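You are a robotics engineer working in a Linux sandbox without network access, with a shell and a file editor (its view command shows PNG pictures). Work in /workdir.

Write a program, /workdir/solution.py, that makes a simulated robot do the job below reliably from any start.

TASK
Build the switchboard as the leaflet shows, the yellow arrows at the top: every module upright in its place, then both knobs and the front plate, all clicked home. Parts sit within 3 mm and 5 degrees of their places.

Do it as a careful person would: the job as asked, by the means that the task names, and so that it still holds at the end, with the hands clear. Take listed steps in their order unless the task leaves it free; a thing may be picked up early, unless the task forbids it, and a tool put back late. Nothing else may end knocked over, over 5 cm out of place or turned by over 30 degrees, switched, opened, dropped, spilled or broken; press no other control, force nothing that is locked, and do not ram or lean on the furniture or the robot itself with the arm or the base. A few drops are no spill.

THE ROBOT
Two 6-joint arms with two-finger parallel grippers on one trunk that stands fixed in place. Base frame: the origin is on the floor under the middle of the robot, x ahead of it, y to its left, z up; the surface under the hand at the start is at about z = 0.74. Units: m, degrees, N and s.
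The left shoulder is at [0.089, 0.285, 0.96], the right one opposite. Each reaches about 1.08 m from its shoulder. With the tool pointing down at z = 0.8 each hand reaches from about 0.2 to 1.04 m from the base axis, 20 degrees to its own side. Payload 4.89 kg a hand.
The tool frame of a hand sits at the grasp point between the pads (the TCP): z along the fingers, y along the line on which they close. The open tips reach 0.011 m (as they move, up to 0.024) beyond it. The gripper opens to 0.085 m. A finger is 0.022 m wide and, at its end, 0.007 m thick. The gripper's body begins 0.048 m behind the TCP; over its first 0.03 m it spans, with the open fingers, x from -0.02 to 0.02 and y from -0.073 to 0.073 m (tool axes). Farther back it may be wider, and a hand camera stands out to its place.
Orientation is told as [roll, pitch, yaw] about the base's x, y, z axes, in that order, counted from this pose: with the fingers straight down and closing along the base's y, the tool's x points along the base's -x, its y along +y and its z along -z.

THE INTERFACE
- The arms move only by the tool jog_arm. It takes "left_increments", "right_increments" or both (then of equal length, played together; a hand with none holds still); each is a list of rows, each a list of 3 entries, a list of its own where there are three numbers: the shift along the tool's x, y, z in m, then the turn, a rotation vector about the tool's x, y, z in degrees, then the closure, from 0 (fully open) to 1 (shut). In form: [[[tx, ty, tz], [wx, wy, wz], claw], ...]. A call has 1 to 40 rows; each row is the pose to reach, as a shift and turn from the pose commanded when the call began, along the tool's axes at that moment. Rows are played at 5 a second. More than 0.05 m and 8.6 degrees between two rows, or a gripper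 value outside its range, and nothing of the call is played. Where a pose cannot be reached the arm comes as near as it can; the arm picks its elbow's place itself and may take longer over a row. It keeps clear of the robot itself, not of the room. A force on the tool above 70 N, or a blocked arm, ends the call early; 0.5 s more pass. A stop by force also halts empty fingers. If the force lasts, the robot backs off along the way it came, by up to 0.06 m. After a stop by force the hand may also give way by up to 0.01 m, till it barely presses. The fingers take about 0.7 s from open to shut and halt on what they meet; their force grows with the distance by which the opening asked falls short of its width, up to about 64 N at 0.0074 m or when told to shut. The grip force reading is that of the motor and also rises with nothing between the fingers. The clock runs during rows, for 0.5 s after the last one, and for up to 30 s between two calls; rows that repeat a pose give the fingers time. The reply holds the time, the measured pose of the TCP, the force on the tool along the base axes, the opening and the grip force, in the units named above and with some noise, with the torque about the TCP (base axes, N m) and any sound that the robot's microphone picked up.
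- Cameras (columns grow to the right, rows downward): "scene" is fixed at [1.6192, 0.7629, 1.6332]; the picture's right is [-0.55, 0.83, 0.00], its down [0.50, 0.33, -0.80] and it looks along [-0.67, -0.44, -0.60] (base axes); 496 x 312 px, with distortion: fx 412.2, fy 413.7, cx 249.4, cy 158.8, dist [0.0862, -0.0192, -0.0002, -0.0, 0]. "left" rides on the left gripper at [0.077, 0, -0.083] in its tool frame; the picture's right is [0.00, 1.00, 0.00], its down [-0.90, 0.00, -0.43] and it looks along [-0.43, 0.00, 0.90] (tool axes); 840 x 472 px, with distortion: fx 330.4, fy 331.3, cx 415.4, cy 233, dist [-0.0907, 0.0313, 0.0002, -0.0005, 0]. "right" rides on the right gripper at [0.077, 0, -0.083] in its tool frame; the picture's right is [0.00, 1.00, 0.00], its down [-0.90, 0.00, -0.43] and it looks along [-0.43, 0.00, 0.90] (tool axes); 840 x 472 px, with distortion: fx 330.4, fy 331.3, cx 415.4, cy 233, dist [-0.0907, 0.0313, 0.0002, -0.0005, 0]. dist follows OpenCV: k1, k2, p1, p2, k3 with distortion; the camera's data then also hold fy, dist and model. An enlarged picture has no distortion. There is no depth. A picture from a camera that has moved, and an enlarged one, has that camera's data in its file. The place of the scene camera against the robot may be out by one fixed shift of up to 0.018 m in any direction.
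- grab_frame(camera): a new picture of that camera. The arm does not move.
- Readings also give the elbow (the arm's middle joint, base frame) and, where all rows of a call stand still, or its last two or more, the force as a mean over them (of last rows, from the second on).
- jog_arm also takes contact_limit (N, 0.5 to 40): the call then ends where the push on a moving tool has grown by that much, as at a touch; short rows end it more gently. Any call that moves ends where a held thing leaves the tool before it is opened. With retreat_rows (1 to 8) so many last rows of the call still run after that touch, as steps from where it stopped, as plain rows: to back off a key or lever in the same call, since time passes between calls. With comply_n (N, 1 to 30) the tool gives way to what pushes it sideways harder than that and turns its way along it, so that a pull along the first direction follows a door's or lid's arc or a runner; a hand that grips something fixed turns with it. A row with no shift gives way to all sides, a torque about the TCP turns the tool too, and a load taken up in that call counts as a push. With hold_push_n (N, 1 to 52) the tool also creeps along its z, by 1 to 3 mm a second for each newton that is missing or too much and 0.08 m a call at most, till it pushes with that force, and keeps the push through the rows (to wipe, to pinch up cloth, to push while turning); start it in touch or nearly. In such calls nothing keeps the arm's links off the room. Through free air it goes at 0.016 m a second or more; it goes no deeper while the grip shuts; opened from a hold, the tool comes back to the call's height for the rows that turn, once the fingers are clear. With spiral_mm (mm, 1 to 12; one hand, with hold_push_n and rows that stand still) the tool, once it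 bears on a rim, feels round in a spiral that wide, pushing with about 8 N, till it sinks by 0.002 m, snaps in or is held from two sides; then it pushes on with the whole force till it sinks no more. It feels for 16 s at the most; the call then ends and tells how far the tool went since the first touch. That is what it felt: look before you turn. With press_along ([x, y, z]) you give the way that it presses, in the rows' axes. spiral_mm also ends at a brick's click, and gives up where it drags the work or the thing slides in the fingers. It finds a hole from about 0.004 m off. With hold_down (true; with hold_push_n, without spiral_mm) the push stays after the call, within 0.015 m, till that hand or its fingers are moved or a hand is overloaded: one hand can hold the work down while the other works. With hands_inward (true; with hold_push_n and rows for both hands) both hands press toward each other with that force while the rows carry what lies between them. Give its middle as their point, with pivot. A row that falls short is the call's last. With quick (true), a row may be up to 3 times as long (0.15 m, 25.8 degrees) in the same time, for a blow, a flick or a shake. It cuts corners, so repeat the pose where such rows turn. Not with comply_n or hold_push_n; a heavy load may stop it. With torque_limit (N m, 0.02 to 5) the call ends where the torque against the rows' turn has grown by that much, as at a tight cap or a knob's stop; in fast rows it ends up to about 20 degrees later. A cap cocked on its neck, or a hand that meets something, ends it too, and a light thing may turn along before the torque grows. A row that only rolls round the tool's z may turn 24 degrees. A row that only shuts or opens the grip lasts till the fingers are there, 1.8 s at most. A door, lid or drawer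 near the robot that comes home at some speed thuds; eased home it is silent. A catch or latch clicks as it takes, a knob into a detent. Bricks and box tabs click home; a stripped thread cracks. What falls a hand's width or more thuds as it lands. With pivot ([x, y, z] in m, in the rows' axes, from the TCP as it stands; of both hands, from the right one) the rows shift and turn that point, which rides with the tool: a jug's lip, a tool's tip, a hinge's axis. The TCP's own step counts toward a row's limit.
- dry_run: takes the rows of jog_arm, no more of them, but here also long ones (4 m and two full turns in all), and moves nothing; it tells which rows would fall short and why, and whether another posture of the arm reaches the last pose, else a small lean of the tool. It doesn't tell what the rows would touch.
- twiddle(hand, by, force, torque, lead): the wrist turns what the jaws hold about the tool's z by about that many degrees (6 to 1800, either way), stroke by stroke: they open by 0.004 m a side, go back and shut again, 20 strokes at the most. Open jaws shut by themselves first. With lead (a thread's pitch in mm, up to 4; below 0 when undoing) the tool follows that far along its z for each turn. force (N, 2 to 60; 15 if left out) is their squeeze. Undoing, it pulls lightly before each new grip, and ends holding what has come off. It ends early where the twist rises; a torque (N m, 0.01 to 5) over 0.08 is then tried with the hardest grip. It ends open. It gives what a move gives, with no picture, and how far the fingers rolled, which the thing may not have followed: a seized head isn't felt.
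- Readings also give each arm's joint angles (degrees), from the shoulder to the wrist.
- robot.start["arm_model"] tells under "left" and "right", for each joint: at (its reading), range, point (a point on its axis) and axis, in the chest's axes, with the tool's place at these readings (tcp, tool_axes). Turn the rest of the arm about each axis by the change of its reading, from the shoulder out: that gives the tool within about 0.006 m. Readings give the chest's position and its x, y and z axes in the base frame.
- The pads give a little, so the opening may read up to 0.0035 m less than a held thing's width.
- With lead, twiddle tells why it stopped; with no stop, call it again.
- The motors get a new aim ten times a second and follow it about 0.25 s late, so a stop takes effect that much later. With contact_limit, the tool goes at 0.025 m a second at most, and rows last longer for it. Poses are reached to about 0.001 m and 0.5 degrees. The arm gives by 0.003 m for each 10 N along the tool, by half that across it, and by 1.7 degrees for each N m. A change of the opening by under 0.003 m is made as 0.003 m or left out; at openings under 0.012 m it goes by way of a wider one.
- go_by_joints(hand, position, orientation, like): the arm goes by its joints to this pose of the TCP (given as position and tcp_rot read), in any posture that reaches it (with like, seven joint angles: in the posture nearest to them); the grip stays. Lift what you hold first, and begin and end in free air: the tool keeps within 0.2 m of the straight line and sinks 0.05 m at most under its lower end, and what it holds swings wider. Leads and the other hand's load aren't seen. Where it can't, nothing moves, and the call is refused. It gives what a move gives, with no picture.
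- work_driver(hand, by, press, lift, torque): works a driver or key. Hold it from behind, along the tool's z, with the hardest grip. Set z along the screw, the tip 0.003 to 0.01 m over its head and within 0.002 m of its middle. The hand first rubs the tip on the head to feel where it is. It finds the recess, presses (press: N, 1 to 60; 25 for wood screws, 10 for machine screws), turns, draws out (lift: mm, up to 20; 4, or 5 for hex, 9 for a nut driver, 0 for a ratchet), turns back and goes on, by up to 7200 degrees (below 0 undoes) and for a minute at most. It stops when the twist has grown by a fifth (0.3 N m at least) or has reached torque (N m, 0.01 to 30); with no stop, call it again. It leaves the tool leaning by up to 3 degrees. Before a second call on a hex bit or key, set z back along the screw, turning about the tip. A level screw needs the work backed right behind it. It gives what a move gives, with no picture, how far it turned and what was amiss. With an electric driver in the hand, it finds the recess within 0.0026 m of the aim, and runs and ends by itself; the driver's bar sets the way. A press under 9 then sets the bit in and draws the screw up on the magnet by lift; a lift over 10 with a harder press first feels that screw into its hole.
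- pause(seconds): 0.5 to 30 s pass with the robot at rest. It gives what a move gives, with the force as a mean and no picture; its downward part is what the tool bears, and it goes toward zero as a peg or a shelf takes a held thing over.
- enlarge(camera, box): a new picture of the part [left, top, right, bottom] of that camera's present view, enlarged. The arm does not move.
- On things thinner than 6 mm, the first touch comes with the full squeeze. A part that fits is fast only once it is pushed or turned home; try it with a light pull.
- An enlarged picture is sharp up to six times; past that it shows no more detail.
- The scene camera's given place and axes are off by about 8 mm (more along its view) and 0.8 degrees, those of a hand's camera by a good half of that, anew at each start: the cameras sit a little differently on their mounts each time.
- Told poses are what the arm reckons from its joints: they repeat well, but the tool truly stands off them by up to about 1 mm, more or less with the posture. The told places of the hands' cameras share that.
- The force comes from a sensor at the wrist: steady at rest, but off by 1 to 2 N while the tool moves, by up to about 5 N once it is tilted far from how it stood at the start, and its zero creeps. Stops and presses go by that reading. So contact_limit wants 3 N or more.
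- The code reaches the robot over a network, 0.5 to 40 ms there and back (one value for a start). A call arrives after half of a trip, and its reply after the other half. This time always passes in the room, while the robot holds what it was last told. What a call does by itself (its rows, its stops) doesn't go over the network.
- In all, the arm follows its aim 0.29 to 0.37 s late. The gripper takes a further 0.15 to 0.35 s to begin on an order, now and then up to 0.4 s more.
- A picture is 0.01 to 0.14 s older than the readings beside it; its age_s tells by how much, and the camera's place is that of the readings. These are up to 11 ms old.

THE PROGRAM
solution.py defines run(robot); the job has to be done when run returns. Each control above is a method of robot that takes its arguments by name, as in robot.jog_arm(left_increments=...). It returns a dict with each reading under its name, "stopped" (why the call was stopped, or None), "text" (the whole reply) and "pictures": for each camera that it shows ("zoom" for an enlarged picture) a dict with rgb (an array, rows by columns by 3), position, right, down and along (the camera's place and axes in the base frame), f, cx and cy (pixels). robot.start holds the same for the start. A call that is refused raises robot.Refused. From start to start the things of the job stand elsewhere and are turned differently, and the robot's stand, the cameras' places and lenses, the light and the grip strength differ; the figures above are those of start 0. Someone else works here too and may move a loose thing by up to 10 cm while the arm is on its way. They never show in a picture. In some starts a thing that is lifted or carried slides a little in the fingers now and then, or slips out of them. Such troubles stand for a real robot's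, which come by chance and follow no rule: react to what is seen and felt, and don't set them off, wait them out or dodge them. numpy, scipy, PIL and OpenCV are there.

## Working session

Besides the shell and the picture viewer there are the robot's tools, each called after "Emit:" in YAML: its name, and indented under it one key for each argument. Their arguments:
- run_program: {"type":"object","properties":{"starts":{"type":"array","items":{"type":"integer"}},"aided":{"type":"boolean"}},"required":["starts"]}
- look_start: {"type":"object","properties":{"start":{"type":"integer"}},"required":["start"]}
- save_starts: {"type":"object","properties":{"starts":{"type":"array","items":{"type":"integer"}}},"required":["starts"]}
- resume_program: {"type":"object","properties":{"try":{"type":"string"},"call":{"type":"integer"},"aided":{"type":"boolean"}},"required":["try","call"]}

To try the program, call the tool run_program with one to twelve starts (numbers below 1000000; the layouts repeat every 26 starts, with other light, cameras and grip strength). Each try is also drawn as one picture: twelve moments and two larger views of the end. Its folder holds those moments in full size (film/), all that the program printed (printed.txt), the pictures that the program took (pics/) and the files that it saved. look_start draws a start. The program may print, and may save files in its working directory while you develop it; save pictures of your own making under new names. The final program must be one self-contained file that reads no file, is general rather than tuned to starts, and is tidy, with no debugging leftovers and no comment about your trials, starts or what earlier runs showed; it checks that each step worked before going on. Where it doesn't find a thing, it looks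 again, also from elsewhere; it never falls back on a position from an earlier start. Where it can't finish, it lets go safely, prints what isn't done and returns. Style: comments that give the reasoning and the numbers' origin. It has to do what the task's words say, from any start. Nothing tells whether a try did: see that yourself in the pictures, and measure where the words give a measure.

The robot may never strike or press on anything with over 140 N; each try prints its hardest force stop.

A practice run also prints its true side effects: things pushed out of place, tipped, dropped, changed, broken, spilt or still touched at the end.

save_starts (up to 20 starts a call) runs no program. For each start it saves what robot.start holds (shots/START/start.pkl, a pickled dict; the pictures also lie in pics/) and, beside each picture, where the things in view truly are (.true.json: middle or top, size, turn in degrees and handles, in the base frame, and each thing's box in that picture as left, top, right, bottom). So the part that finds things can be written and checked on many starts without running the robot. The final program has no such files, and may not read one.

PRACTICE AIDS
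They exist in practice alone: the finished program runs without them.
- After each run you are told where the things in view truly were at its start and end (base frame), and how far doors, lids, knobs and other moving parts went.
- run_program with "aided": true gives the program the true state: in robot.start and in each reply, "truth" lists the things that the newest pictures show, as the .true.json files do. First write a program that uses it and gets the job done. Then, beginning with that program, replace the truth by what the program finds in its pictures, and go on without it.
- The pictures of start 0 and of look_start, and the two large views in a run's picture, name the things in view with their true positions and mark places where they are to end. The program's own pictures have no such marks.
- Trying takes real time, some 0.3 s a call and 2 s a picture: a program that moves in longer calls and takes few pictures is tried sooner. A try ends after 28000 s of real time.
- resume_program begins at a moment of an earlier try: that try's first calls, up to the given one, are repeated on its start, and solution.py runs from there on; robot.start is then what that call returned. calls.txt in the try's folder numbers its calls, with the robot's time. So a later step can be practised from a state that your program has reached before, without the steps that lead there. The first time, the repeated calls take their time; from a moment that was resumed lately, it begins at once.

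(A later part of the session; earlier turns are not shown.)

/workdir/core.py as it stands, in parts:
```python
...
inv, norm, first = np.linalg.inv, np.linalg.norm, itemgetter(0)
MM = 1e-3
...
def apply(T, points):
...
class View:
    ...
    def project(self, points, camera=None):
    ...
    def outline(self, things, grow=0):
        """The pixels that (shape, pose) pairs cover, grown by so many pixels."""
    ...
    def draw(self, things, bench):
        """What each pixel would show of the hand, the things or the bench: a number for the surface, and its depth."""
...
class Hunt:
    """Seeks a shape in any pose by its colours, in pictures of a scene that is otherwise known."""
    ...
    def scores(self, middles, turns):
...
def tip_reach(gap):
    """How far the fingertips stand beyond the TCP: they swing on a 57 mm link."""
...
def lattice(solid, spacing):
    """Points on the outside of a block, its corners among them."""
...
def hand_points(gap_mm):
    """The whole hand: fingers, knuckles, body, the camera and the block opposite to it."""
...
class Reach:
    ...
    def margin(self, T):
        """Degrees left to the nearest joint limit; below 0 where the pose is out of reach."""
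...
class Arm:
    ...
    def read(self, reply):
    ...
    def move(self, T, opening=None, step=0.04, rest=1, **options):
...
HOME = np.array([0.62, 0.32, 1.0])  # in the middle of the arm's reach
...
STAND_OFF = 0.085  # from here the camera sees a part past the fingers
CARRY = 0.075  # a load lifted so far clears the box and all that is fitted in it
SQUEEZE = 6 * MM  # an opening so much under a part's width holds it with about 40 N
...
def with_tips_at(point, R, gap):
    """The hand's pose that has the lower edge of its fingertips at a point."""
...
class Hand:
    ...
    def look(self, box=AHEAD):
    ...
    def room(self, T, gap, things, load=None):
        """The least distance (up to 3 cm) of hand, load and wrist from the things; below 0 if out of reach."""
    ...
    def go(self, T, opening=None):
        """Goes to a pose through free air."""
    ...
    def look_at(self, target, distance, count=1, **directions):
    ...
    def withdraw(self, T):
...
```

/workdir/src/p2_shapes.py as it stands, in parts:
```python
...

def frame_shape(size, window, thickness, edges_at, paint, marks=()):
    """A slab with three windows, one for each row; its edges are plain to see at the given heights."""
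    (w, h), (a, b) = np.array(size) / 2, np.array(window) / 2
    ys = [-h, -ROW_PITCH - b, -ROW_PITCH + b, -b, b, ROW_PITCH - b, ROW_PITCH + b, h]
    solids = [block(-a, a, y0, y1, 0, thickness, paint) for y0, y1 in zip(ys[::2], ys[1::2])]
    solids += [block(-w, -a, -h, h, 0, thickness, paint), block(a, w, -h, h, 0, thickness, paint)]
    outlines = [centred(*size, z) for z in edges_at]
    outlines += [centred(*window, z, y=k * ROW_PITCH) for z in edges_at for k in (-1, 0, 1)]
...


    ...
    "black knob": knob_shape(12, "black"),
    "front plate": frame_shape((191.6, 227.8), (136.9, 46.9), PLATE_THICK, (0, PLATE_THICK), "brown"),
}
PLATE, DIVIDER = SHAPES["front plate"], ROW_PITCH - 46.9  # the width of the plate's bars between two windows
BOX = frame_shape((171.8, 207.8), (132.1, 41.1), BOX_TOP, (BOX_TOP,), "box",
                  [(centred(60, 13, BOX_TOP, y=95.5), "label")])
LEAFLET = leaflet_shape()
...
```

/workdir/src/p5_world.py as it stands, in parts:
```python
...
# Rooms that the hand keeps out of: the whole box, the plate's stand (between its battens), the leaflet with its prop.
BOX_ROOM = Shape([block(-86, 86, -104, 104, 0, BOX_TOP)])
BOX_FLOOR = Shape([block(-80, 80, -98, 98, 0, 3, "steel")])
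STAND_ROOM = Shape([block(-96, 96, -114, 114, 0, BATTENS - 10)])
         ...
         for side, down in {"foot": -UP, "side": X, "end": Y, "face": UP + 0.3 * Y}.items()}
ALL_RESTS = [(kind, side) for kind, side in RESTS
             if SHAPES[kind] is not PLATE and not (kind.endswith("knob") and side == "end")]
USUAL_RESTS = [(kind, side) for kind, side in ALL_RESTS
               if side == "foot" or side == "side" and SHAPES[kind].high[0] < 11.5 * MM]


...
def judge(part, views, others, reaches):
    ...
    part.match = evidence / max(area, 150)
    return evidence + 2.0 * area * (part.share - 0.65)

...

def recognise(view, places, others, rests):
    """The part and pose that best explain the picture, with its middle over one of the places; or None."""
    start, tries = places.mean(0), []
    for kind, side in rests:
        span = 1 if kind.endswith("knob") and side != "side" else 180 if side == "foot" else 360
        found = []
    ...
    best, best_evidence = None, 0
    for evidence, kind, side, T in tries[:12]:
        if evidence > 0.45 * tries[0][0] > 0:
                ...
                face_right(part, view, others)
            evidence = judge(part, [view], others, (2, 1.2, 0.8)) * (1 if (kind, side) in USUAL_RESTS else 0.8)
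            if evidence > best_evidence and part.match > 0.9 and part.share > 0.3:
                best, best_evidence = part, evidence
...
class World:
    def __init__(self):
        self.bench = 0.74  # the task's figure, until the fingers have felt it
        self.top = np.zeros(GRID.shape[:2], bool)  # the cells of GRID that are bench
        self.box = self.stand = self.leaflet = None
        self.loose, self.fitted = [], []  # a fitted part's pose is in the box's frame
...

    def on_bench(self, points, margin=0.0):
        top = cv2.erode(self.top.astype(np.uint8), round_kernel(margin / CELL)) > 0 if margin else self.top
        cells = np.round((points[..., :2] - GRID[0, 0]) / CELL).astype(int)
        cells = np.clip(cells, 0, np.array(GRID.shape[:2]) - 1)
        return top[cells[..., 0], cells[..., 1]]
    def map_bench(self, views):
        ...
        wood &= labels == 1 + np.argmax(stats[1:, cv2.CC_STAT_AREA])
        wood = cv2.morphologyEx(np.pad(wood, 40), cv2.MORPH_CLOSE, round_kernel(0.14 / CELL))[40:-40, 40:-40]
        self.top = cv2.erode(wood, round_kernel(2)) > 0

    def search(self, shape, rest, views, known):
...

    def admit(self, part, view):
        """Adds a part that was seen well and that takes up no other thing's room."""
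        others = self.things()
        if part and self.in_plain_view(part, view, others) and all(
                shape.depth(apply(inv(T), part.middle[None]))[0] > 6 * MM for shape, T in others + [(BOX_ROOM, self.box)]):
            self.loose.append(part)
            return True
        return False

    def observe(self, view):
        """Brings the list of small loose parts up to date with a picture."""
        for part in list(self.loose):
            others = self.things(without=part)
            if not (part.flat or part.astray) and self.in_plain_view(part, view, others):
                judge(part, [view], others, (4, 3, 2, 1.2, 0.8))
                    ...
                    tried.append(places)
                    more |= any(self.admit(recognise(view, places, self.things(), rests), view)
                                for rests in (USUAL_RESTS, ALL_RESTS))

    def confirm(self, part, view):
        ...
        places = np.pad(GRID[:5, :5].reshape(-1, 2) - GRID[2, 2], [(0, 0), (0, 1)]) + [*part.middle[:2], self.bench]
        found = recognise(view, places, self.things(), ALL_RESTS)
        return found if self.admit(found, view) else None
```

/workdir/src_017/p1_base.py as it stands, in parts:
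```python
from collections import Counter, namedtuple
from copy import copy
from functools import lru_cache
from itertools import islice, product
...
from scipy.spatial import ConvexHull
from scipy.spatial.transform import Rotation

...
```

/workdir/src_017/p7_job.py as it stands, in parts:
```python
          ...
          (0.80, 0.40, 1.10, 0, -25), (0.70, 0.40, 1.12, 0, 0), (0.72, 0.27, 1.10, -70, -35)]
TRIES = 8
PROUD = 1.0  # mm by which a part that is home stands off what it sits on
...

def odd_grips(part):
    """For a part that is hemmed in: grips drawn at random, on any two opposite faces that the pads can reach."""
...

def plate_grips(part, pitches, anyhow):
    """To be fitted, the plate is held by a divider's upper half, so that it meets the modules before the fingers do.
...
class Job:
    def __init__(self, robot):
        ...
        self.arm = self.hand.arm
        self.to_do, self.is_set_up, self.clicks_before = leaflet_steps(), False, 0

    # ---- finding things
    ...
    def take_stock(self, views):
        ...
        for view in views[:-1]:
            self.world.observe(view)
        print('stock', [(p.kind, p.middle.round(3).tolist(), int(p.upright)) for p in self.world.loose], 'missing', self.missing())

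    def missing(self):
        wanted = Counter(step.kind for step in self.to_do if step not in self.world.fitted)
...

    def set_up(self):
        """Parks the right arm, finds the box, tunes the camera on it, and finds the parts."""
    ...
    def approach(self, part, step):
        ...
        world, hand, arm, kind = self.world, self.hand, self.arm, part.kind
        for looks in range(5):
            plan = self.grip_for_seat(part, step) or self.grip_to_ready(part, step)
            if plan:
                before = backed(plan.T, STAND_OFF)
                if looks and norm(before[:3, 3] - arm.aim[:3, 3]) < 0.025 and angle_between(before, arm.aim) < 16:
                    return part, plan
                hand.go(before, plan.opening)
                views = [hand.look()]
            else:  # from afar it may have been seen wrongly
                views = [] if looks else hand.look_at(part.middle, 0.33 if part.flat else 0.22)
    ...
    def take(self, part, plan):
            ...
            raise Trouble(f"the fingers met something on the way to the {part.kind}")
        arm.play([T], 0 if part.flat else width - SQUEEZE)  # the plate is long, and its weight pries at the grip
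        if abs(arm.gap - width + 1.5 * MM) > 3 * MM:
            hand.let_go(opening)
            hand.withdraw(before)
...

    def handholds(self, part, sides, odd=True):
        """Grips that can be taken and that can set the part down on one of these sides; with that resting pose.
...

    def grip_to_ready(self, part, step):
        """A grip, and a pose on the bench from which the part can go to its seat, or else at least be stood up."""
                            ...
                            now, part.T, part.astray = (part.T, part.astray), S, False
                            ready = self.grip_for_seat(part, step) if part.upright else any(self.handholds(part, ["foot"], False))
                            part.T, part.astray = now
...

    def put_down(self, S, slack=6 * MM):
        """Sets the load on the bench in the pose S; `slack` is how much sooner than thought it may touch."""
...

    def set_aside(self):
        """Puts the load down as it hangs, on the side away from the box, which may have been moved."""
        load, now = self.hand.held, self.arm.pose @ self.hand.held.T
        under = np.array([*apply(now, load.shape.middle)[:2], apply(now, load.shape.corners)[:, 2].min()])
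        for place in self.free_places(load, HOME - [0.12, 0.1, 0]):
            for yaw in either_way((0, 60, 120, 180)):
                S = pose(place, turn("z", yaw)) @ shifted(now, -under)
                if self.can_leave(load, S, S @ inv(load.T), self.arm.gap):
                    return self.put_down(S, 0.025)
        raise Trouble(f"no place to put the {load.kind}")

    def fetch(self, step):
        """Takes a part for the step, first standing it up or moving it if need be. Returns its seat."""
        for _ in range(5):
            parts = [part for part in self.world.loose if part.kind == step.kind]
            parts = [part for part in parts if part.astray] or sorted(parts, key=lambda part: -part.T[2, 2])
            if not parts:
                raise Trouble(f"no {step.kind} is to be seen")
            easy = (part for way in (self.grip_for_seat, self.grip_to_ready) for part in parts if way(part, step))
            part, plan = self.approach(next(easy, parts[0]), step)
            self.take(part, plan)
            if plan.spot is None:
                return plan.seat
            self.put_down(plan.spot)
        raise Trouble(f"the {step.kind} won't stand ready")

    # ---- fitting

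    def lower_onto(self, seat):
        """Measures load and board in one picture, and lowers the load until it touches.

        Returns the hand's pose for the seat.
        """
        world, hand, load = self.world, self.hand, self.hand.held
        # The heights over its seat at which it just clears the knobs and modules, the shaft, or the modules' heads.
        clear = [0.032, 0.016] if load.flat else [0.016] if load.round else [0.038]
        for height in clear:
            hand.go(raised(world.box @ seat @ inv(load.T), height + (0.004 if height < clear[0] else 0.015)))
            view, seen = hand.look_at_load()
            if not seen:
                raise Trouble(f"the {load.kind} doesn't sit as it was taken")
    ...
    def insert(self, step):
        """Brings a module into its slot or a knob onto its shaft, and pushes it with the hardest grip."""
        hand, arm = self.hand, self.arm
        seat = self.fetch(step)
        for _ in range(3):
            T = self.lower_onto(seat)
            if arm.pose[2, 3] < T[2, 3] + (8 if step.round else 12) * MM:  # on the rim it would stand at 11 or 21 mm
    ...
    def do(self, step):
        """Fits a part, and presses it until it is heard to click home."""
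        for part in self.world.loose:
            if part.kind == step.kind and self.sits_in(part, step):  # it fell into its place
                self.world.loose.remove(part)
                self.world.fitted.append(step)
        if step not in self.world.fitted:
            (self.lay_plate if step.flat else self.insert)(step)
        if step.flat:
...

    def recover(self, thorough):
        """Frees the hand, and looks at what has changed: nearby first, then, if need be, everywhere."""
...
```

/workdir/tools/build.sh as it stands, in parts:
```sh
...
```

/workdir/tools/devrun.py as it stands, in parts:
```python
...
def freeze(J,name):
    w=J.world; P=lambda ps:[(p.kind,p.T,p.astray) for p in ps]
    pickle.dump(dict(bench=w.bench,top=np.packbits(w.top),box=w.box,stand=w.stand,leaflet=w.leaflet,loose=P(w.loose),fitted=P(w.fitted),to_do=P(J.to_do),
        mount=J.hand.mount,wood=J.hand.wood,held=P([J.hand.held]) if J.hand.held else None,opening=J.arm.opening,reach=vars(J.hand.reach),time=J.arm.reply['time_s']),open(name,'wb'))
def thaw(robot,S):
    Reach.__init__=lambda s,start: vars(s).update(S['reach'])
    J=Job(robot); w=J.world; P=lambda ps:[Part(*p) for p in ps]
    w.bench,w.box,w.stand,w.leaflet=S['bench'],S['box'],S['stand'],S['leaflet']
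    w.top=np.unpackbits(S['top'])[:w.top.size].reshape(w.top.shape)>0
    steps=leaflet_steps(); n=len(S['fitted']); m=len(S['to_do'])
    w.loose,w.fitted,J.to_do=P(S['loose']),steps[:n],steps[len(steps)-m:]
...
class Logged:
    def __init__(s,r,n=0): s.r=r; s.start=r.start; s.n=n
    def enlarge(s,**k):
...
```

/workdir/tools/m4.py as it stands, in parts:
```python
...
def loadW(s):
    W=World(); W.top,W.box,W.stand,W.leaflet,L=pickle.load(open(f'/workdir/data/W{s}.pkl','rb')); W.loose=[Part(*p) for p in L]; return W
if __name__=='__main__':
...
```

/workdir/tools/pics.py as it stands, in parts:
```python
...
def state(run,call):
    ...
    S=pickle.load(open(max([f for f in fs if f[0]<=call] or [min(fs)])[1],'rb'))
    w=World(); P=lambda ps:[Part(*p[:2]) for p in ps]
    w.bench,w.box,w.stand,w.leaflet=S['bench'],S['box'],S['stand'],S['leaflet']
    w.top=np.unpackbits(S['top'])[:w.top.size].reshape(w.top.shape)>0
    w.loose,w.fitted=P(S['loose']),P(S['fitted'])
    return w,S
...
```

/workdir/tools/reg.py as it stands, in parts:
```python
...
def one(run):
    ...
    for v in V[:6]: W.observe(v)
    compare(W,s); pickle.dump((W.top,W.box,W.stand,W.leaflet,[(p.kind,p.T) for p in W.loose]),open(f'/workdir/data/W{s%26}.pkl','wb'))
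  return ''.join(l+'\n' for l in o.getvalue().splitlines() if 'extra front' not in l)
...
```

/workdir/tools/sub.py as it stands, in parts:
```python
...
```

```bash
cd /workdir/tools; python3 - <<'E'
from sub import sub
sub('p5_world.py','''ALL_RESTS = [(kind, side) for kind, side in RESTS
             if SHAPES[kind] is not PLATE and not (kind.endswith("knob") and side == "end")]
USUAL_RESTS = [(kind, side) for kind, side in ALL_RESTS
               if side == "foot" or side == "side" and SHAPES[kind].high[0] < 11.5 * MM]
''','''SMALL_RESTS = [(kind, side) for kind, side in RESTS
               if SHAPES[kind] is not PLATE and not (kind.endswith("knob") and side == "end")]
''')
sub('p5_world.py','evidence + 2.0 * area * (part.share - 0.65)','evidence + 3 * area * (part.share - 0.65)')
sub('p5_world.py','def recognise(view, places, others, rests):','def recognise(view, places, others):')
sub('p5_world.py','    for kind, side in rests:\n','    for kind, side in SMALL_RESTS:\n')
sub('p5_world.py','''            evidence = judge(part, [view], others, (2, 1.2, 0.8)) * (1 if (kind, side) in USUAL_RESTS else 0.8)
''','''            usual = side == "foot" or side == "side" and part.shape.high[0] < PITCH * MM / 2 and not part.round
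            evidence = judge(part, [view], others, (2, 1.2, 0.8)) * (1 if usual else 0.85)
''')
sub('p5_world.py','''                    more |= any(self.admit(recognise(view, places, self.things(), rests), view)
                                for rests in (USUAL_RESTS, ALL_RESTS))
''','''                    more |= self.admit(recognise(view, places, self.things()), view)
''')
sub('p5_world.py','recognise(view, places, self.things(), ALL_RESTS)','recognise(view, places, self.things())')
sub('p5_world.py','''    def admit(self, part, view):
        """Adds a part that was seen well and that takes up no other thing's room."""
        others = self.things()
        if part and self.in_plain_view(part, view, others) and all(
                shape.depth(apply(inv(T), part.middle[None]))[0] > 6 * MM for shape, T in others + [(BOX_ROOM, self.box)]):
            self.loose.append(part)
            return True
        return False
''','''    def admit(self, part, view):
        """Adds a part that was seen well, that takes up no other thing's room and that has bench around it."""
        others = self.things() + [(BOX_ROOM, self.box)]
        if not part or not self.in_plain_view(part, view, others) or any(
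                shape.depth(apply(inv(T), part.middle[None]))[0] < 6 * MM for shape, T in others):
            return False
        own, per_mm = [(part.shape, part.T)], view.f * MM / norm(part.middle - view.eye)
        around = view.outline(own, int(12 * per_mm)) & ~view.outline(own + others + view.hand, int(3 * per_mm))
        wood = (view.woodiness[around] > 0.01).sum() / max(1, around.sum())
        print('admit', part.kind, part.middle.round(3), round(part.T[2, 2], 1), round(part.match, 2), round(part.share, 2), round(wood, 2))
        if wood > 0.6:
            self.loose.append(part)
        return wood > 0.6
''')
E
cd ..; tools/build.sh; cd tools; time python3 reg.py 016 017 > /tmp/reg.txt; grep -v "^admit\|^plate" /tmp/reg.txt; python3 - <<'E'
import numpy as np
R=[l.split() for l in open('/tmp/reg.txt') if l.startswith('admit')]
a=np.array([r[-3:] for r in R],float)
print(len(a),np.percentile(a,[0,1,5,25,50],axis=0))
for r in R:
    if float(r[-1])<0.75 or float(r[-2])<0.5 or float(r[-4])<-0.2: print(*r)
E
```

```text
016_start1 box 0.46 [-3. -3.] 0 leaflet 0.83 [-5.  3.]
  extra black knob [1.039 0.277 0.748] 2.71 0.86
016_start10 box 0.33 [-8.  1.] 0 leaflet 0.75 [-7. -2.]
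  extra black knob [0.99  0.351 0.749] 2.61 0.85
016_start11 box 0.58 [-6. -6.] 0 leaflet 0.66 [-5. -6.]
  extra black knob [0.966 0.646 0.748] 2.39 0.81
016_start12 box 0.54 [-3. -0.] 1 leaflet 0.78 [-4.  1.]
  extra black knob [1.088 0.296 0.749] 2.26 0.81
016_start2 box 0.47 [-3.  3.] 0 leaflet 0.88 [-2.  5.]
  extra black knob [0.938 0.18  0.748] 2.24 0.82
016_start3 box 0.57 [ 6. -4.] 0 leaflet 0.79 [-4. -5.]
  extra black knob [0.994 0.337 0.748] 2.34 0.81
016_start4 box 0.67 [-0.  1.] 0 leaflet 0.7 [-1.  1.]
  extra black knob [1.048 0.376 0.752] 2.14 0.57
016_start5 box 0.27 [ 2. -6.] 0 leaflet 0.6 [ 7. -3.]
   BAD charger charger [0.889 0.44  0.75 ] [0.3 1.  0.5] 179.6 84 2.84 0.93
  extra black knob [0.904 0.674 0.748] 2.04 0.81
016_start6 box 0.63 [-1. -6.] 0 leaflet 0.74 [ 0. -7.]
  extra black knob [1.089 0.277 0.747] 2.31 0.8
016_start7 box 0.37 [ 2. -2.] -1 leaflet 0.57 [ 1. -1.]
  extra black knob [1.039 0.34  0.748] 2.26 0.83
016_start8 box 0.45 [-2.  4.] 0 leaflet 0.39 [1. 4.]
   BAD charger charger [0.653 0.188 0.75 ] [0.1 0.1 0.3] 179.8 84 2.73 0.9
  extra black knob [1.118 0.383 0.748] 1.56 0.82
016_start9 box 0.78 [-1.  4.] 0 leaflet 0.79 [2. 2.]
  extra black knob [1.051 0.385 0.749] 1.99 0.82
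017_start13 box 0.52 [ 8. -5.] 0 leaflet 0.46 [ 7. -4.]
  extra black knob [1.07  0.285 0.748] 2.12 0.83
017_start14 box 0.7 [ 2. -3.] 0 leaflet 0.7 [-2. -3.]
  extra black knob [1.105 0.298 0.752] 1.13 0.5
017_start15 box 0.55 [-4.  1.] 0 leaflet 0.63 [-1.  1.]
   BAD charger charger [0.861 0.313 0.75 ] [-0.9  0.4  1.2] 179.2 84 2.8 0.83
  extra black knob [1.034 0.301 0.749] 2.39 0.83
017_start16 box 0.52 [-6.  2.] 0 leaflet 0.6 [-1.  1.]
  extra black knob [1.058 0.356 0.748] 2.37 0.82
017_start17 box 0.53 [-6. -2.] 0 leaflet 0.57 [-5. -1.]
  extra black knob [0.977 0.662 0.748] 2.36 0.8
017_start18 box 0.37 [-3. -2.] -1 leaflet 0.8 [-7. -7.]
  extra black knob [1.005 0.348 0.749] 2.47 0.85
017_start19 box 0.53 [-9.  1.] 0 leaflet 0.64 [-1. -1.]
  extra black knob [1.065 0.295 0.748] 2.31 0.83
017_start20 box 0.65 [-4. -1.] 0 leaflet 0.5 [-4. -1.]
   BAD charger charger [0.44  0.053 0.75 ] [ 0.5 -0.2  0.3] 179.8 84 3.34 0.81
  extra black knob [1.093 0.329 0.748] 1.71 0.82
320 [[1.06   0.51   0.9   ]
 [1.589  0.5519 0.98  ]
 [2.169  0.6    1.    ]
 [2.5775 0.72   1.    ]
 [2.83   0.8    1.    ]]
real	6m23.068s
user	12m23.854s
sys	0m5.605s
```

```bash
cd /workdir/tools; python3 - <<'E'
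from sub import sub
sub('p5_world.py','part.share > 0.3:','part.share > 0.45:')
sub('p5_world.py','tries[:12]','tries[:16]')
sub('p5_world.py','''        print('admit', part.kind, part.middle.round(3), round(part.T[2, 2], 1), round(part.match, 2), round(part.share, 2), round(wood, 2))
        if wood > 0.6:
            self.loose.append(part)
        return wood > 0.6
''','''        if wood > 0.7:
            self.loose.append(part)
        return wood > 0.7
''')
E
cd ..; tools/build.sh; cd tools; cat > b5.py <<'E'
from pics import *
import time
np.set_printoptions(precision=3,suppress=True,linewidth=200)
run='017_start20'; W,S=state(run,63); V=[getview(run,n,S) for n in (63,65,67,69)]
W.follow_box(getview(run,61,S))
kind='light switch'; things=W.things()
hunt=Hunt(SHAPES[kind],V,things+[(BOX_FLOOR,W.box)],W.bench)
ims=[]
for yaw in (178,-2):
    T=rested(kind,'face',yaw,np.array([0.778,0.117,0.743])); p=Part(kind,T,True)
    r=judge(p,hunt.views,things,(4,3,2,1.2,0.8)); print(yaw,round(r),p.match,p.share,p.middle,p.T[:3,2],hunt.scores(p.middle[None],Rotation.from_matrix(p.T[None,:3,:3])))
for v,h in zip(V,hunt.views):
    u,w=v.project(p.middle).astype(int)
    for im in (v.rgb,draw(v,[(p.shape,p.T)],others=things),np.dstack([np.uint8(np.clip((h.ground+4.5)*55,0,255))]*3)):
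        c=np.pad(im,((120,120),(120,120),(0,0)))[w+120-80:w+120+80,u+120-80:u+120+80]
        ims.append(cv2.resize((255*(c/255.)**0.6).astype(np.uint8),None,fx=1.5,fy=1.5,interpolation=cv2.INTER_CUBIC))
sheet(ims,6,'/workdir/view/a.png',1)
t=time.time(); W.find_astray(kind,V,np.array([0.78,0.1,0.76])); print(time.time()-t)
E
python3 b5.py
```

```text
box [0.98 0.98] [ 1.211 -0.664] 0.12
178 2120 0.014814942584562639 0.8456189151599444 [0.778 0.117 0.759] [ 0.004 -0.052 -0.999] [-0.]
-2 2160 0.02100366330963005 0.8472222222222222 [0.778 0.117 0.759] [ 0.004 -0.05  -0.999] [-0.]
astray light switch [0.77  0.105 0.785] [0.771 0.127 0.755] [-0.99  -0.003 -0.139] 0.08 0.43 -1363
astray light switch [0.775 0.115 0.76 ] [0.771 0.127 0.753] [-0.753  0.656 -0.055] -0.23 0.49 -1727
astray light switch [0.77 0.13 0.78] [0.769 0.13  0.757] [-0.977  0.213 -0.013] 0.03 0.55 -623
astray light switch [0.77  0.12  0.805] [0.771 0.128 0.754] [-0.986  0.112 -0.12 ] 0.04 0.44 -1375
29.943528175354004
```

View /workdir/view/a.png

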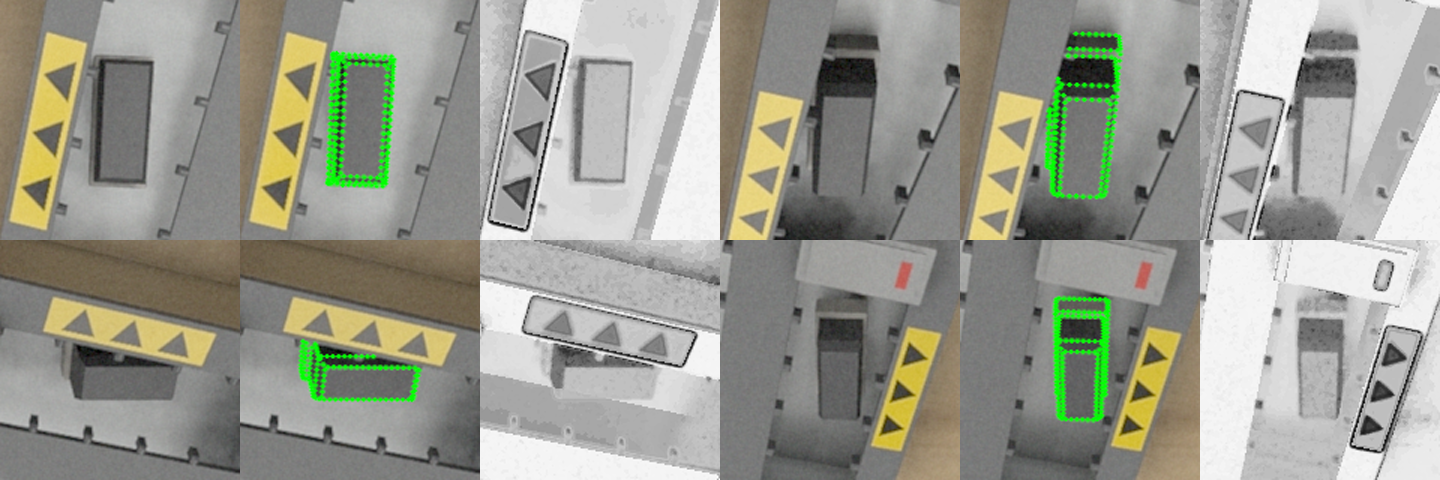

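```bash
cd /workdir/tools; python3 - <<'E'
from sub import sub
sub('p2_shapes.py','''def frame_shape(size, window, thickness, edges_at, paint, marks=()):
    """A slab with three windows, one for each row; its edges are plain to see at the given heights."""
    (w, h), (a, b) = np.array(size) / 2, np.array(window) / 2
    ys = [-h, -ROW_PITCH - b, -ROW_PITCH + b, -b, b, ROW_PITCH - b, ROW_PITCH + b, h]
    solids = [block(-a, a, y0, y1, 0, thickness, paint) for y0, y1 in zip(ys[::2], ys[1::2])]
    solids += [block(-w, -a, -h, h, 0, thickness, paint), block(a, w, -h, h, 0, thickness, paint)]
''','''def frame_shape(size, window, heights, edges_at, paint, marks=()):
    """A slab with three windows, one for each row, on walls if it is off the ground.

    It lies between the two `heights`; its edges are plain to see at the heights `edges_at`.
    """
    (w, h), (a, b) = np.array(size) / 2, np.array(window) / 2
    ys = [-h, -ROW_PITCH - b, -ROW_PITCH + b, -b, b, ROW_PITCH - b, ROW_PITCH + b, h]
    solids = [block(-a, a, y0, y1, *heights, paint) for y0, y1 in zip(ys[::2], ys[1::2])]
    solids += [block(-w, -a, -h, h, *heights, paint), block(a, w, -h, h, *heights, paint)]
    if heights[0]:
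        walls = [(-w, 3 - w, -h, h), (w - 3, w, -h, h), (-w, w, -h, 3 - h), (-w, w, h - 3, h)]
        solids += [block(*wall, 0, heights[0], paint) for wall in walls]
''')
sub('p2_shapes.py','(136.9, 46.9), PLATE_THICK, (0, PLATE_THICK)','(136.9, 46.9), (0, PLATE_THICK), (0, PLATE_THICK)')
sub('p2_shapes.py','''BOX = frame_shape((171.8, 207.8), (132.1, 41.1), BOX_TOP, (BOX_TOP,), "box",
                  [(centred(60, 13, BOX_TOP, y=95.5), "label")])''','''BOX = frame_shape((171.8, 207.8), (132.1, 41.1), (BOX_TOP - 4, BOX_TOP), (BOX_TOP,), "box",
                  [(centred(60, 13, BOX_TOP, y=95.5), "label")])
BOX_BAR = ROW_PITCH - 41.1''')
sub('p5_world.py','block(-80, 80, -98, 98, 0, 3, "steel")','block(-83, 83, -101, 101, 0, 3, "steel")')
# bench maps
sub('p5_world.py','''        self.top = np.zeros(GRID.shape[:2], bool)  # the cells of GRID that are bench
''','''        self.top = self.bare = np.zeros(GRID.shape[:2], bool)  # the cells of GRID that may be bench, and surely are
''')
sub('p5_world.py','''    def on_bench(self, points, margin=0.0):
        top = cv2.erode(self.top.astype(np.uint8), round_kernel(margin / CELL)) > 0 if margin else self.top
''','''    def on_bench(self, points, margin=0.0):
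        """Which points may be over the bench; with a margin, which are surely so far inside its edge."""
        top = cv2.erode(self.bare.astype(np.uint8), round_kernel(margin / CELL)) > 0 if margin else self.top
''')
sub('p5_world.py','''        wood = cv2.morphologyEx(np.pad(wood, 40), cv2.MORPH_CLOSE, round_kernel(0.14 / CELL))[40:-40, 40:-40]
        self.top = cv2.erode(wood, round_kernel(2)) > 0
''','''        self.top, self.bare = [  # the first closes over the box and the plate, the second only over small parts
            cv2.erode(cv2.morphologyEx(np.pad(wood, 40), cv2.MORPH_CLOSE, round_kernel(radius / CELL)),
                      round_kernel(2))[40:-40, 40:-40] > 0 for radius in (0.14, 0.04)]
''')
s=open('../src/p7_job.py').read()
old=s[s.index('def odd_grips(part):'):s.index('def plate_grips')]
sub('p7_job.py',old,'''def pinches(part, seed):
    """For a part that is hemmed in: grips drawn at random, on whatever faces, edges or corners the pads can reach."""
    shape, random = part.shape, np.random.default_rng(seed)
    skin, normals = apply(part.T, np.vstack([shape.skin, shape.rim])), shape.normals @ part.T[:3, :3].T
    for _ in range(6000):
        way = random.choice(normals) if random.random() < 0.5 else turn("z", random.uniform(0, 360)) @ X
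        R = closing_along(way * random.choice([-0.999, 0.999]), random.normal(0, 20))
        tips = random.choice(skin) + R @ [random.normal(0, 4 * MM), 0, 2.5 * MM]
        x, y, z = (local := (skin - tips) @ R).T
        between, beside = (abs(x) < 10 * MM) & (z < -MM), (abs(x) < 14 * MM) & (z < 3 * MM)
        if R[2, 2] > -0.65 or between.sum() < 20 or z.min() < -35 * MM:  # farther back, the fingers' links would meet it
            continue
        ends = y[between].min(), y[between].max()
        pads = [local[between & (abs(y - end) < 0.7 * MM)][:, ::2] for end in ends]
        # It holds the better, the more squarely the two touched patches face each other and the less it widens beside them.
        skew, widening = cdist(*pads).min() / np.ptp(ends), np.ptp(y[beside]) - np.ptp(ends)
        if skew < 0.6 and widening < 4 * MM:
            T = pose(tips + R @ [0, np.mean(ends), -tip_reach(np.ptp(ends))], R)
            yield T, np.ptp(ends), 150 * skew + 15 * widening / MM + 60 / min(map(len, pads)) ** 0.5


''')
sub('p1_base.py','from scipy.spatial.transform','from scipy.spatial.distance import cdist\nfrom scipy.spatial.transform')
s=open('../src/p7_job.py').read()
old=s[s.index('    def handholds('):s.index('    def grip_to_ready')]
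sub('p7_job.py',old,'''    def handholds(self, part, sides):
        """Grips that can be taken and that can set the part down on one of these sides; with that resting pose.

        To turn a part by a right angle, it is taken with the hand tilted one way and set down with it tilted the other.
        """
        rests = [spun(rested(part.kind, side, 0, np.zeros(3)), spin) for side in sides
                 for spin in ([0] if side == "foot" else range(0, 360, 15 if part.round else 180))]
        options = []
        for T, width, cost in grips(part, self.world.bench, range(-60, 61, 6), anyhow=True):
            for rest in rests if self.hand.reach.margin(T) > 0 else ():
                there = rest @ inv(part.T) @ T
                if (abs(there[2, 1]) < 0.06 and there[2, 2] < -0.45  # jaws level, fingers downward
                        and apply(there, hand_points(round(width / MM) + 12))[:, 2].min() > 1.4 * MM):
                    options.append((cost + max(awkwardness(T), awkwardness(there)) + self.effort(T), T, width, rest))
                    break
        for _, T, width, rest in sorted(options, key=first):
            opening = self.can_take(part, T, width)
            if opening:
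                yield T, width, opening, rest

''')
sub('p7_job.py','any(self.handholds(part, ["foot"], False))','any(self.handholds(part, ["foot"]))')
sub('p7_job.py','''    def put_down(self, S, slack=6 * MM):''','''    def grip_anyhow(self, part, step):
        """Any grip that can lift a small part out of where it is."""
        options = [] if part.flat else pinches(part, self.attempt)
        for T, width, _ in sorted(options, key=lambda grip: grip[2] + awkwardness(grip[0]) / 2 + self.effort(grip[0])):
            opening = self.can_take(part, T, width)
            if opening:
                return Plan(T, width, opening, None, None)
        return None

    def plan(self, part, step):
        """The most direct way to take a part; where that has failed with a fallen part, every other try is a pinch."""
        ways = [self.grip_for_seat, self.grip_to_ready, self.grip_anyhow]
        if part.astray and self.attempt > 1 and self.attempt % 2:
            ways.reverse()
        return next(filter(None, (way(part, step) for way in ways)), None)

    def put_down(self, S, slack=6 * MM):''')
sub('p7_job.py','''            plan = self.grip_for_seat(part, step) or self.grip_to_ready(part, step)
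            if plan:
                before = backed(plan.T, STAND_OFF)
                if looks and norm(before[:3, 3] - arm.aim[:3, 3]) < 0.025 and angle_between(before, arm.aim) < 16:
                    return part, plan
                hand.go(before, plan.opening)
                views = [hand.look()]
''','''            plan = self.plan(part, step)
            if plan:
                before = backed(plan.T, STAND_OFF)
                if looks and norm(before[:3, 3] - arm.aim[:3, 3]) < 0.025 and angle_between(before, arm.aim) < 16:
                    return part, plan
                hand.go(before, plan.opening)
                if looks > (0 if part.astray else 2):
                    return part, plan
                views = [hand.look()]
''')
sub('p7_job.py','''        for looks in range(5):
''','''        for looks in range(4):
''')
sub('p7_job.py','''        arm.play([T], 0 if part.flat else width - SQUEEZE)  # the plate is long, and its weight pries at the grip
        if abs(arm.gap - width + 1.5 * MM) > 3 * MM:
''','''        # The plate's weight pries at the grip, and a pinched part may turn and get narrower: both take the hardest grip.
        pinch = plan.seat is None and plan.spot is None
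        arm.play([T], 0 if part.flat or pinch else width - SQUEEZE)
        if not (12 * MM if pinch else width - 4.5 * MM) < arm.gap < width + 1.5 * MM:
''')
s=open('../src/p7_job.py').read()
old=s[s.index('    def set_aside('):s.index('    # ---- fitting')]
sub('p7_job.py',old,'''    def set_aside(self):
        """Puts the load down as it hangs, on the side away from the box, which may have been moved."""
        world, hand, load, now = self.world, self.hand, self.hand.held, self.arm.pose @ self.hand.held.T
        lowest = min(apply(now, load.shape.corners)[:, 2].min(), hand.lowest() - 2 * MM)
        under = np.array([*apply(now, load.shape.middle)[:2], lowest])
        for place, yaw in product(self.free_places(load, HOME - [0.12, 0.1, 0]), either_way((0, 60, 120, 180))):
            S = pose(place, turn("z", yaw)) @ shifted(now, -under)
            if self.can_leave(load, S, S @ inv(load.T), self.arm.gap):
                self.put_down(S, 0.025)
                if not load.flat:  # it may have toppled
                    world.loose.remove(load)
                    for view in hand.look_at(place, 0.27):
                        world.observe(view)
                return
        raise Trouble(f"no place to put the {load.kind}")

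    def fetch(self, step):
        """Takes a part for the step, first standing it up or moving it if need be. Returns its seat."""
        for _ in range(5):
            parts = [part for part in self.world.loose if part.kind == step.kind]
            parts = [part for part in parts if part.astray] or sorted(parts, key=lambda part: -part.T[2, 2])
            if not parts:
                raise Trouble(f"no {step.kind} is to be seen")
            easy = (part for way in (self.grip_for_seat, self.grip_to_ready) for part in parts if way(part, step))
            part, plan = self.approach(next(easy, parts[0]) if parts[1:] else parts[0], step)
            self.take(part, plan)
            if plan.seat is not None:
                return plan.seat
            if plan.spot is not None:
                self.put_down(plan.spot)
            else:
                self.set_aside()
        raise Trouble(f"the {step.kind} won't stand ready")

    def draw_box(self, step):
        """Slides the box 4 cm toward the arm, if a hand that is tilted by 10 degrees at most can't reach the seat."""
        world, hand, arm = self.world, self.hand, self.arm
        seated = Part(step.kind, world.box @ step.T)
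        if any(hand.reach.margin(raised(T, CARRY)) > 0 for T, _, _ in grips(seated, world.bench, (0, -10, 10))):
            return
        if not self.look_at_box():
            raise Trouble("the box isn't where it was")
        inward, walls = heading(hand.reach.base - world.box[:3, 3]), lattice(BOX_ROOM_BLOCK, 8)
        ways = [0.04 * turn("z", inward + a) @ X for a in either_way((0, 20, 40, 60))]
        ways = [way for way in ways if all(shape.depth(apply(inv(T) @ shifted(world.box, way), walls)).min() > 4 * MM
                                           for shape, T in world.surroundings())]
        # It is held by one of its bars or by the head of a fitted module, as near to its middle as can be.
        holds = [(np.array([x * PITCH, y * ROW_PITCH, BOX_TOP - 5]) * MM, BOX_BAR) for x in (-2, 0, 2) for y in (-0.5, 0.5)]
        holds += [(apply(part.T, (NECK + 3) * MM * UP), LENGTH) for part in world.fitted if not part.round]
        holds.sort(key=lambda hold: norm(hold[0][:2]))
        yaws = sorted(self.along_rows(), key=lambda yaw: abs(wrap(yaw - hand_yaw(arm.aim))))
        for way, pitch, (point, width), yaw in product(ways[:1], either_way((0, 15, 30)), holds, yaws):
            T = with_tips_at(apply(world.box, point), hand_axes(yaw, pitch), width * MM)
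            opening = self.can_take(seated, T, width * MM)
            if opening and hand.room(shifted(T, way), opening, world.surroundings()) > 4 * MM:
                hand.go(backed(T, 0.04), opening)
                if not arm.move(T, step=0.005, contact_limit=5):
                    arm.play([T], width * MM - SQUEEZE)
                    arm.move(shifted(T, way), step=0.005, contact_limit=15)
                    world.box = shifted(world.box, (arm.pose - T)[:3, 3] * [1, 1, 0])
                    hand.let_go(opening)
                hand.withdraw(backed(arm.aim, 0.06))
                if not self.look_at_box():
                    raise Trouble("the box didn't come along")
                return

''')
sub('p5_world.py','BOX_ROOM = Shape([block(-86, 86, -104, 104, 0, BOX_TOP)])','BOX_ROOM_BLOCK = block(-86, 86, -104, 104, 0, BOX_TOP)\nBOX_ROOM = Shape([BOX_ROOM_BLOCK])')
sub('p7_job.py','''        hand, arm = self.hand, self.arm
        seat = self.fetch(step)
''','''        hand, arm = self.hand, self.arm
        self.draw_box(step)
        seat = self.fetch(step)
''')
sub('p7_job.py','''        self.to_do, self.is_set_up, self.clicks_before = leaflet_steps(), False, 0
''','''        self.to_do, self.is_set_up = leaflet_steps(), False
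        self.attempt = self.clicks_before = 0
''')
sub('p7_job.py','''        for part in self.world.loose:
            if part.kind == step.kind and self.sits_in(part, step):  # it fell into its place
                self.world.loose.remove(part)
                self.world.fitted.append(step)
''','''        for part in self.world.loose:
            if part.kind == step.kind and self.sits_in(part, step):  # it fell into its place
                self.world.loose.remove(part)
                self.world.fitted.append(step)
                break
''')
s=open('../src/p7_job.py').read()
old=s[s.index('    def missing('):s.index('    def set_up(')]
sub('p7_job.py',old,'''    def balance(self):
        """For each kind, how many more parts are known to lie about than are still needed."""
        counts = Counter(part.kind for part in self.world.loose)
        counts.subtract(step.kind for step in self.to_do if step not in self.world.fitted)
        return counts

    def missing(self):
        return list(-self.balance())

    def review(self):
        """A kind that is there too often shows that some part was mistaken, so each of that kind gets a close look."""
        for part in list(self.world.loose):
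            if self.balance()[part.kind] > 0 and not part.astray:
                for view in self.hand.look_at(part.middle, 0.24):
                    self.world.confirm(part, view)

''')
s=open('../src/p7_job.py').read()
old=s[s.index('    def recover('):]
sub('p7_job.py',old,'''    def free_hand(self):
        """Lifts the hand clear, and sets down what it still holds. Returns the spot on the bench that it was over."""
        hand, arm = self.hand, self.arm
        arm.play([arm.aim])
        if not hand.holds():
            hand.held = None
        spot = np.array([*arm.pose[:2, 3], self.world.bench + 0.02])
        hand.withdraw(raised(arm.aim, np.clip(self.world.bench + 0.14 - arm.aim[2, 3], 0, CARRY)))
        if hand.held:
            self.set_aside()
        return spot

    def recover(self, thorough):
        """Frees the hand, and looks at what has changed: nearby first, then, if need be, everywhere."""
        world, hand = self.world, self.hand
        spot = self.free_hand()
        if not self.is_set_up:
            return
        near, box_seen = hand.look_at(spot, 0.33), self.look_at_box()
        world.loose = [part for part in world.loose if not part.astray]
        if box_seen:
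            for view in near:
                world.observe(view)
            if self.missing():
                self.search_near(spot)
        print('recover', bool(box_seen), self.missing())
        if thorough or self.missing() or not box_seen:
            views = self.survey()
            if not box_seen:
                world.find_box(views)
                if not self.look_at_box():
                    raise Trouble("the box isn't to be seen well")
            self.take_stock(views)
            for place in (world.box, world.stand):
                if self.missing() and place is not None:
                    self.search_near(apply(place, 0.03 * UP))

    def persist(self, action, *arguments):
        for self.attempt in range(TRIES):
            try:
                if self.attempt:
                    self.recover(thorough=self.attempt % 4 == 0)
                return action(*arguments)
            except Trouble as trouble:
                print(f"Trouble: {trouble}")
        raise Trouble("too many tries")

    def build(self):
        self.persist(self.set_up)
        self.finish()

    def finish(self):
        while self.to_do:
            print('==', self.to_do[0].kind)
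            self.persist(self.do, self.to_do[0])
            self.to_do.pop(0)
            self.note()

    def note(self):
        pass

    def leave(self):
        """Ends with the hand empty and clear of everything."""
        hand, arm = self.hand, self.arm
        with suppress(Trouble):
            self.free_hand()
        with suppress(Trouble):
            if hand.held:  # no proper place was found for it, so it is lowered onto whatever is below
                arm.move(raised(arm.aim, self.world.bench - hand.lowest()), step=0.004, contact_limit=4)
                hand.let_go(arm.gap + 12 * MM)
                hand.withdraw(raised(arm.aim, CARRY))
        with suppress(Trouble):
            hand.go(pose(HOME, DOWN))


def run(robot):
    job = Job(robot)
    try:
        job.build()
        print("The switchboard is built.")
    except (Trouble, robot.Refused):
        print("Not done:", ", ".join(step.kind for step in job.to_do))
    job.leave()
''')
sub('p7_job.py','TRIES = 8','TRIES = 10')
sub('p7_job.py','''            self.world.observe(view)
        print('stock',''','''            self.world.observe(view)
        self.review()
        print('stock',''')
sub('p7_job.py','''            self.world.observe(view)
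        for kind in self.missing() if''','''            self.world.observe(view)
        self.review()
        for kind in self.missing() if''')
sub('p1_base.py','from copy import copy\n','from contextlib import suppress\nfrom copy import copy\n')
p='devrun.py'; s=open(p).read()
s=s.replace("top=np.packbits(w.top),","top=np.packbits(w.top),bare=np.packbits(w.bare),").replace("    steps=leaflet_steps(); n=","    w.bare=np.unpackbits(S.get('bare',S['top']))[:w.top.size].reshape(w.top.shape)>0\n    steps=leaflet_steps(); n=").replace("s.start=r.start;","s.start=r.start; s.Refused=r.Refused;")
open(p,'w').write(s)
p='pics.py'; s=open(p).read()
s=s.replace("    w.loose,w.fitted=P","    w.bare=np.unpackbits(S.get('bare',S['top']))[:w.top.size].reshape(w.top.shape)>0\n    w.loose,w.fitted=P").replace("Part(*p[:2])","Part(*p)")
open(p,'w').write(s)
p='reg.py'; s=open(p).read(); s=s.replace("pickle.dump((W.top,","pickle.dump(((W.top,W.bare),"); open(p,'w').write(s)
p='m4.py'; s=open(p).read(); s=s.replace("W.loose=[Part(*p) for p in L]; return W","W.loose=[Part(*p) for p in L]; W.top,W.bare=W.top if isinstance(W.top,tuple) else (W.top,W.top); return W"); open(p,'w').write(s)
E
cd ..; tools/build.sh; cd tools; cat > b6.py <<'E'
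from pics import *
from mock import Fake,desc
import time
np.set_printoptions(precision=3,suppress=True,linewidth=200)
def plan(run,call,part=None):
    W,S=state(run,call)
    J=Job(Fake()); J.world=J.hand.world=W; J.arm.aim=J.arm.pose=pose(HOME,DOWN)
    if part: W.loose.append(part)
    part=part or [p for p in W.loose if p.astray][0]
    step=[s for s in J.to_do if s.kind==part.kind][0]
    print(run,part.kind,part.middle,part.T[:3,2])
    for J.attempt in (1,3,5):
        t=time.time(); g=J.plan(part,step)
        c=g and [c for T,w,c in pinches(part,J.attempt) if np.allclose(T,g.T)]
        print('  ',g and (desc(g.T),'roll',np.degrees(np.arcsin(g.T[2,1])).round(),g.width.round(4),g.opening.round(4),apply(inv(part.T),apply(g.T,[0,0,tip_reach(g.width)]))*1e3,g.seat is not None,g.spot is not None,c),round(time.time()-t,1))
plan('017_start13',72); plan('017_start15',136)
plan('017_start20',63,Part('light switch',rested('light switch','face',178,np.array([0.778,0.117,0.743])),True))
for k,(run,n,kind) in dict(a=('016_start1',272,'five-pin insert'),b=('016_start6',168,'fan regulator'),c=('016_start11',219,'dimmer')).items():
    plan(run,n,Part(kind,np.load(f'/workdir/data/stray_{k}.npy'),True))
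E
python3 b6.py
```

```text
017_start13 light switch [ 0.81  -0.019  0.793] [-0.548 -0.651 -0.525]
   ('[0.800 -0.031 0.822 yaw -38 pitch -6]', 'roll', np.float64(29.0), np.float64(0.0339), np.float64(0.0459), array([-3.794,  9.189, 16.888]), False, False, [np.float64(17.036508984806318)]) 2.7
   ('[0.800 -0.031 0.821 yaw -38 pitch 1]', 'roll', np.float64(29.0), np.float64(0.0339), np.float64(0.0459), array([-5.426,  7.435, 16.984]), False, False, [np.float64(17.28137860787992)]) 2.3
   ('[0.804 -0.033 0.820 yaw -38 pitch -0]', 'roll', np.float64(29.0), np.float64(0.034), np.float64(0.046), array([-0.464,  9.348, 16.818]), False, False, [np.float64(14.648599195741287)]) 2.4
017_start15 light switch [0.86  0.131 0.762] [-0.166 -0.24   0.956]
   ('[0.861 0.129 0.771 yaw 4 pitch 1]', 'roll', np.float64(0.0), np.float64(0.0471), np.float64(0.0591), array([-4.064, -1.707,  5.934]), False, False, [np.float64(99.79357497057869)]) 10.5
   ('[0.868 0.124 0.786 yaw -173 pitch 16]', 'roll', np.float64(0.0), np.float64(0.0361), np.float64(0.0481), array([  3.741, -15.247,  17.944]), False, False, [np.float64(99.31576456027284)]) 10.0
   ('[0.861 0.129 0.771 yaw -175 pitch -3]', 'roll', np.float64(0.0), np.float64(0.0475), np.float64(0.0595), array([-4.405, -1.252,  6.005]), False, False, [np.float64(100.12347253589049)]) 10.4
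017_start20 light switch [0.778 0.117 0.759] [-0.002 -0.055 -0.998]
   ('[0.781 0.118 0.788 yaw -2 pitch -9]', 'roll', np.float64(-3.0), np.float64(0.0402), np.float64(0.0522), array([-6.084,  0.   , 10.618]), False, False, [np.float64(10.787946135611879)]) 2.8
   ('[0.783 0.119 0.792 yaw -2 pitch 10]', 'roll', np.float64(-3.0), np.float64(0.0402), np.float64(0.0522), array([-1.012,  0.   ,  6.692]), False, False, [np.float64(13.428035926985945)]) 3.0
   ('[0.782 0.118 0.789 yaw -2 pitch 1]', 'roll', np.float64(-3.0), np.float64(0.0402), np.float64(0.0522), array([-3.72 ,  0.   , 10.227]), False, False, [np.float64(10.787946159604042)]) 2.3
016_start1 five-pin insert [0.896 0.15  0.783] [0.013 0.008 1.   ]
   ('[0.896 0.150 0.813 yaw 10 pitch 0]', 'roll', np.float64(-0.0), np.float64(0.0446), np.float64(0.0566), array([-0.035, -0.   , 24.5  ]), True, False, []) 0.9
   ('[0.883 0.147 0.808 yaw 10 pitch -2]', 'roll', np.float64(-0.0), np.float64(0.0446), np.float64(0.0566), array([12.337, -0.   , 19.587]), False, False, [np.float64(7.2769609860253)]) 2.4
   ('[0.886 0.148 0.811 yaw 10 pitch 1]', 'roll', np.float64(-0.0), np.float64(0.0446), np.float64(0.0566), array([10.093, -0.   , 22.495]), False, False, [np.float64(8.945432901666535)]) 2.4
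016_start6 fan regulator [0.806 0.144 0.798] [ 0.086 -0.52   0.85 ]
   ('[0.808 0.136 0.820 yaw -80 pitch 18]', 'roll', np.float64(0.0), np.float64(0.0444), np.float64(0.0564), array([ 0.   ,  0.597, 24.572]), False, True, []) 0.9
   ('[0.806 0.144 0.810 yaw -80 pitch -0]', 'roll', np.float64(0.0), np.float64(0.0444), np.float64(0.0564), array([ 0.   ,  5.427, 14.273]), False, False, [np.float64(6.928643333249067)]) 2.1
   ('[0.806 0.144 0.810 yaw -80 pitch 1]', 'roll', np.float64(0.0), np.float64(0.0444), np.float64(0.0564), array([ 0.   ,  5.088, 13.328]), False, False, [np.float64(6.975298427618427)]) 2.1
016_start11 dimmer [0.885 0.304 0.806] [0.029 0.693 0.72 ]
   ('[0.892 0.296 0.826 yaw 140 pitch 3]', 'roll', np.float64(0.0), np.float64(0.0513), np.float64(0.0633), array([ 9.202,  2.557, 15.398]), False, False, [np.float64(19.09080320375217)]) 2.4
   ('[0.890 0.298 0.823 yaw -42 pitch -1]', 'roll', np.float64(0.0), np.float64(0.0512), np.float64(0.0632), array([ 5.032,  2.75 , 15.36 ]), False, False, [np.float64(20.820826177534897)]) 2.2
   ('[0.891 0.297 0.822 yaw -40 pitch 8]', 'roll', np.float64(0.0), np.float64(0.0514), np.float64(0.0634), array([ 2.924,  2.734, 15.041]), False, False, [np.float64(18.950751668291595)]) 2.2
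```

```bash
cd /workdir; tools/build.sh tools/devrun.py; python3 -m pyflakes core.py 2>/dev/null | head; python3 -c "import core"
```

```text
(no output)
```

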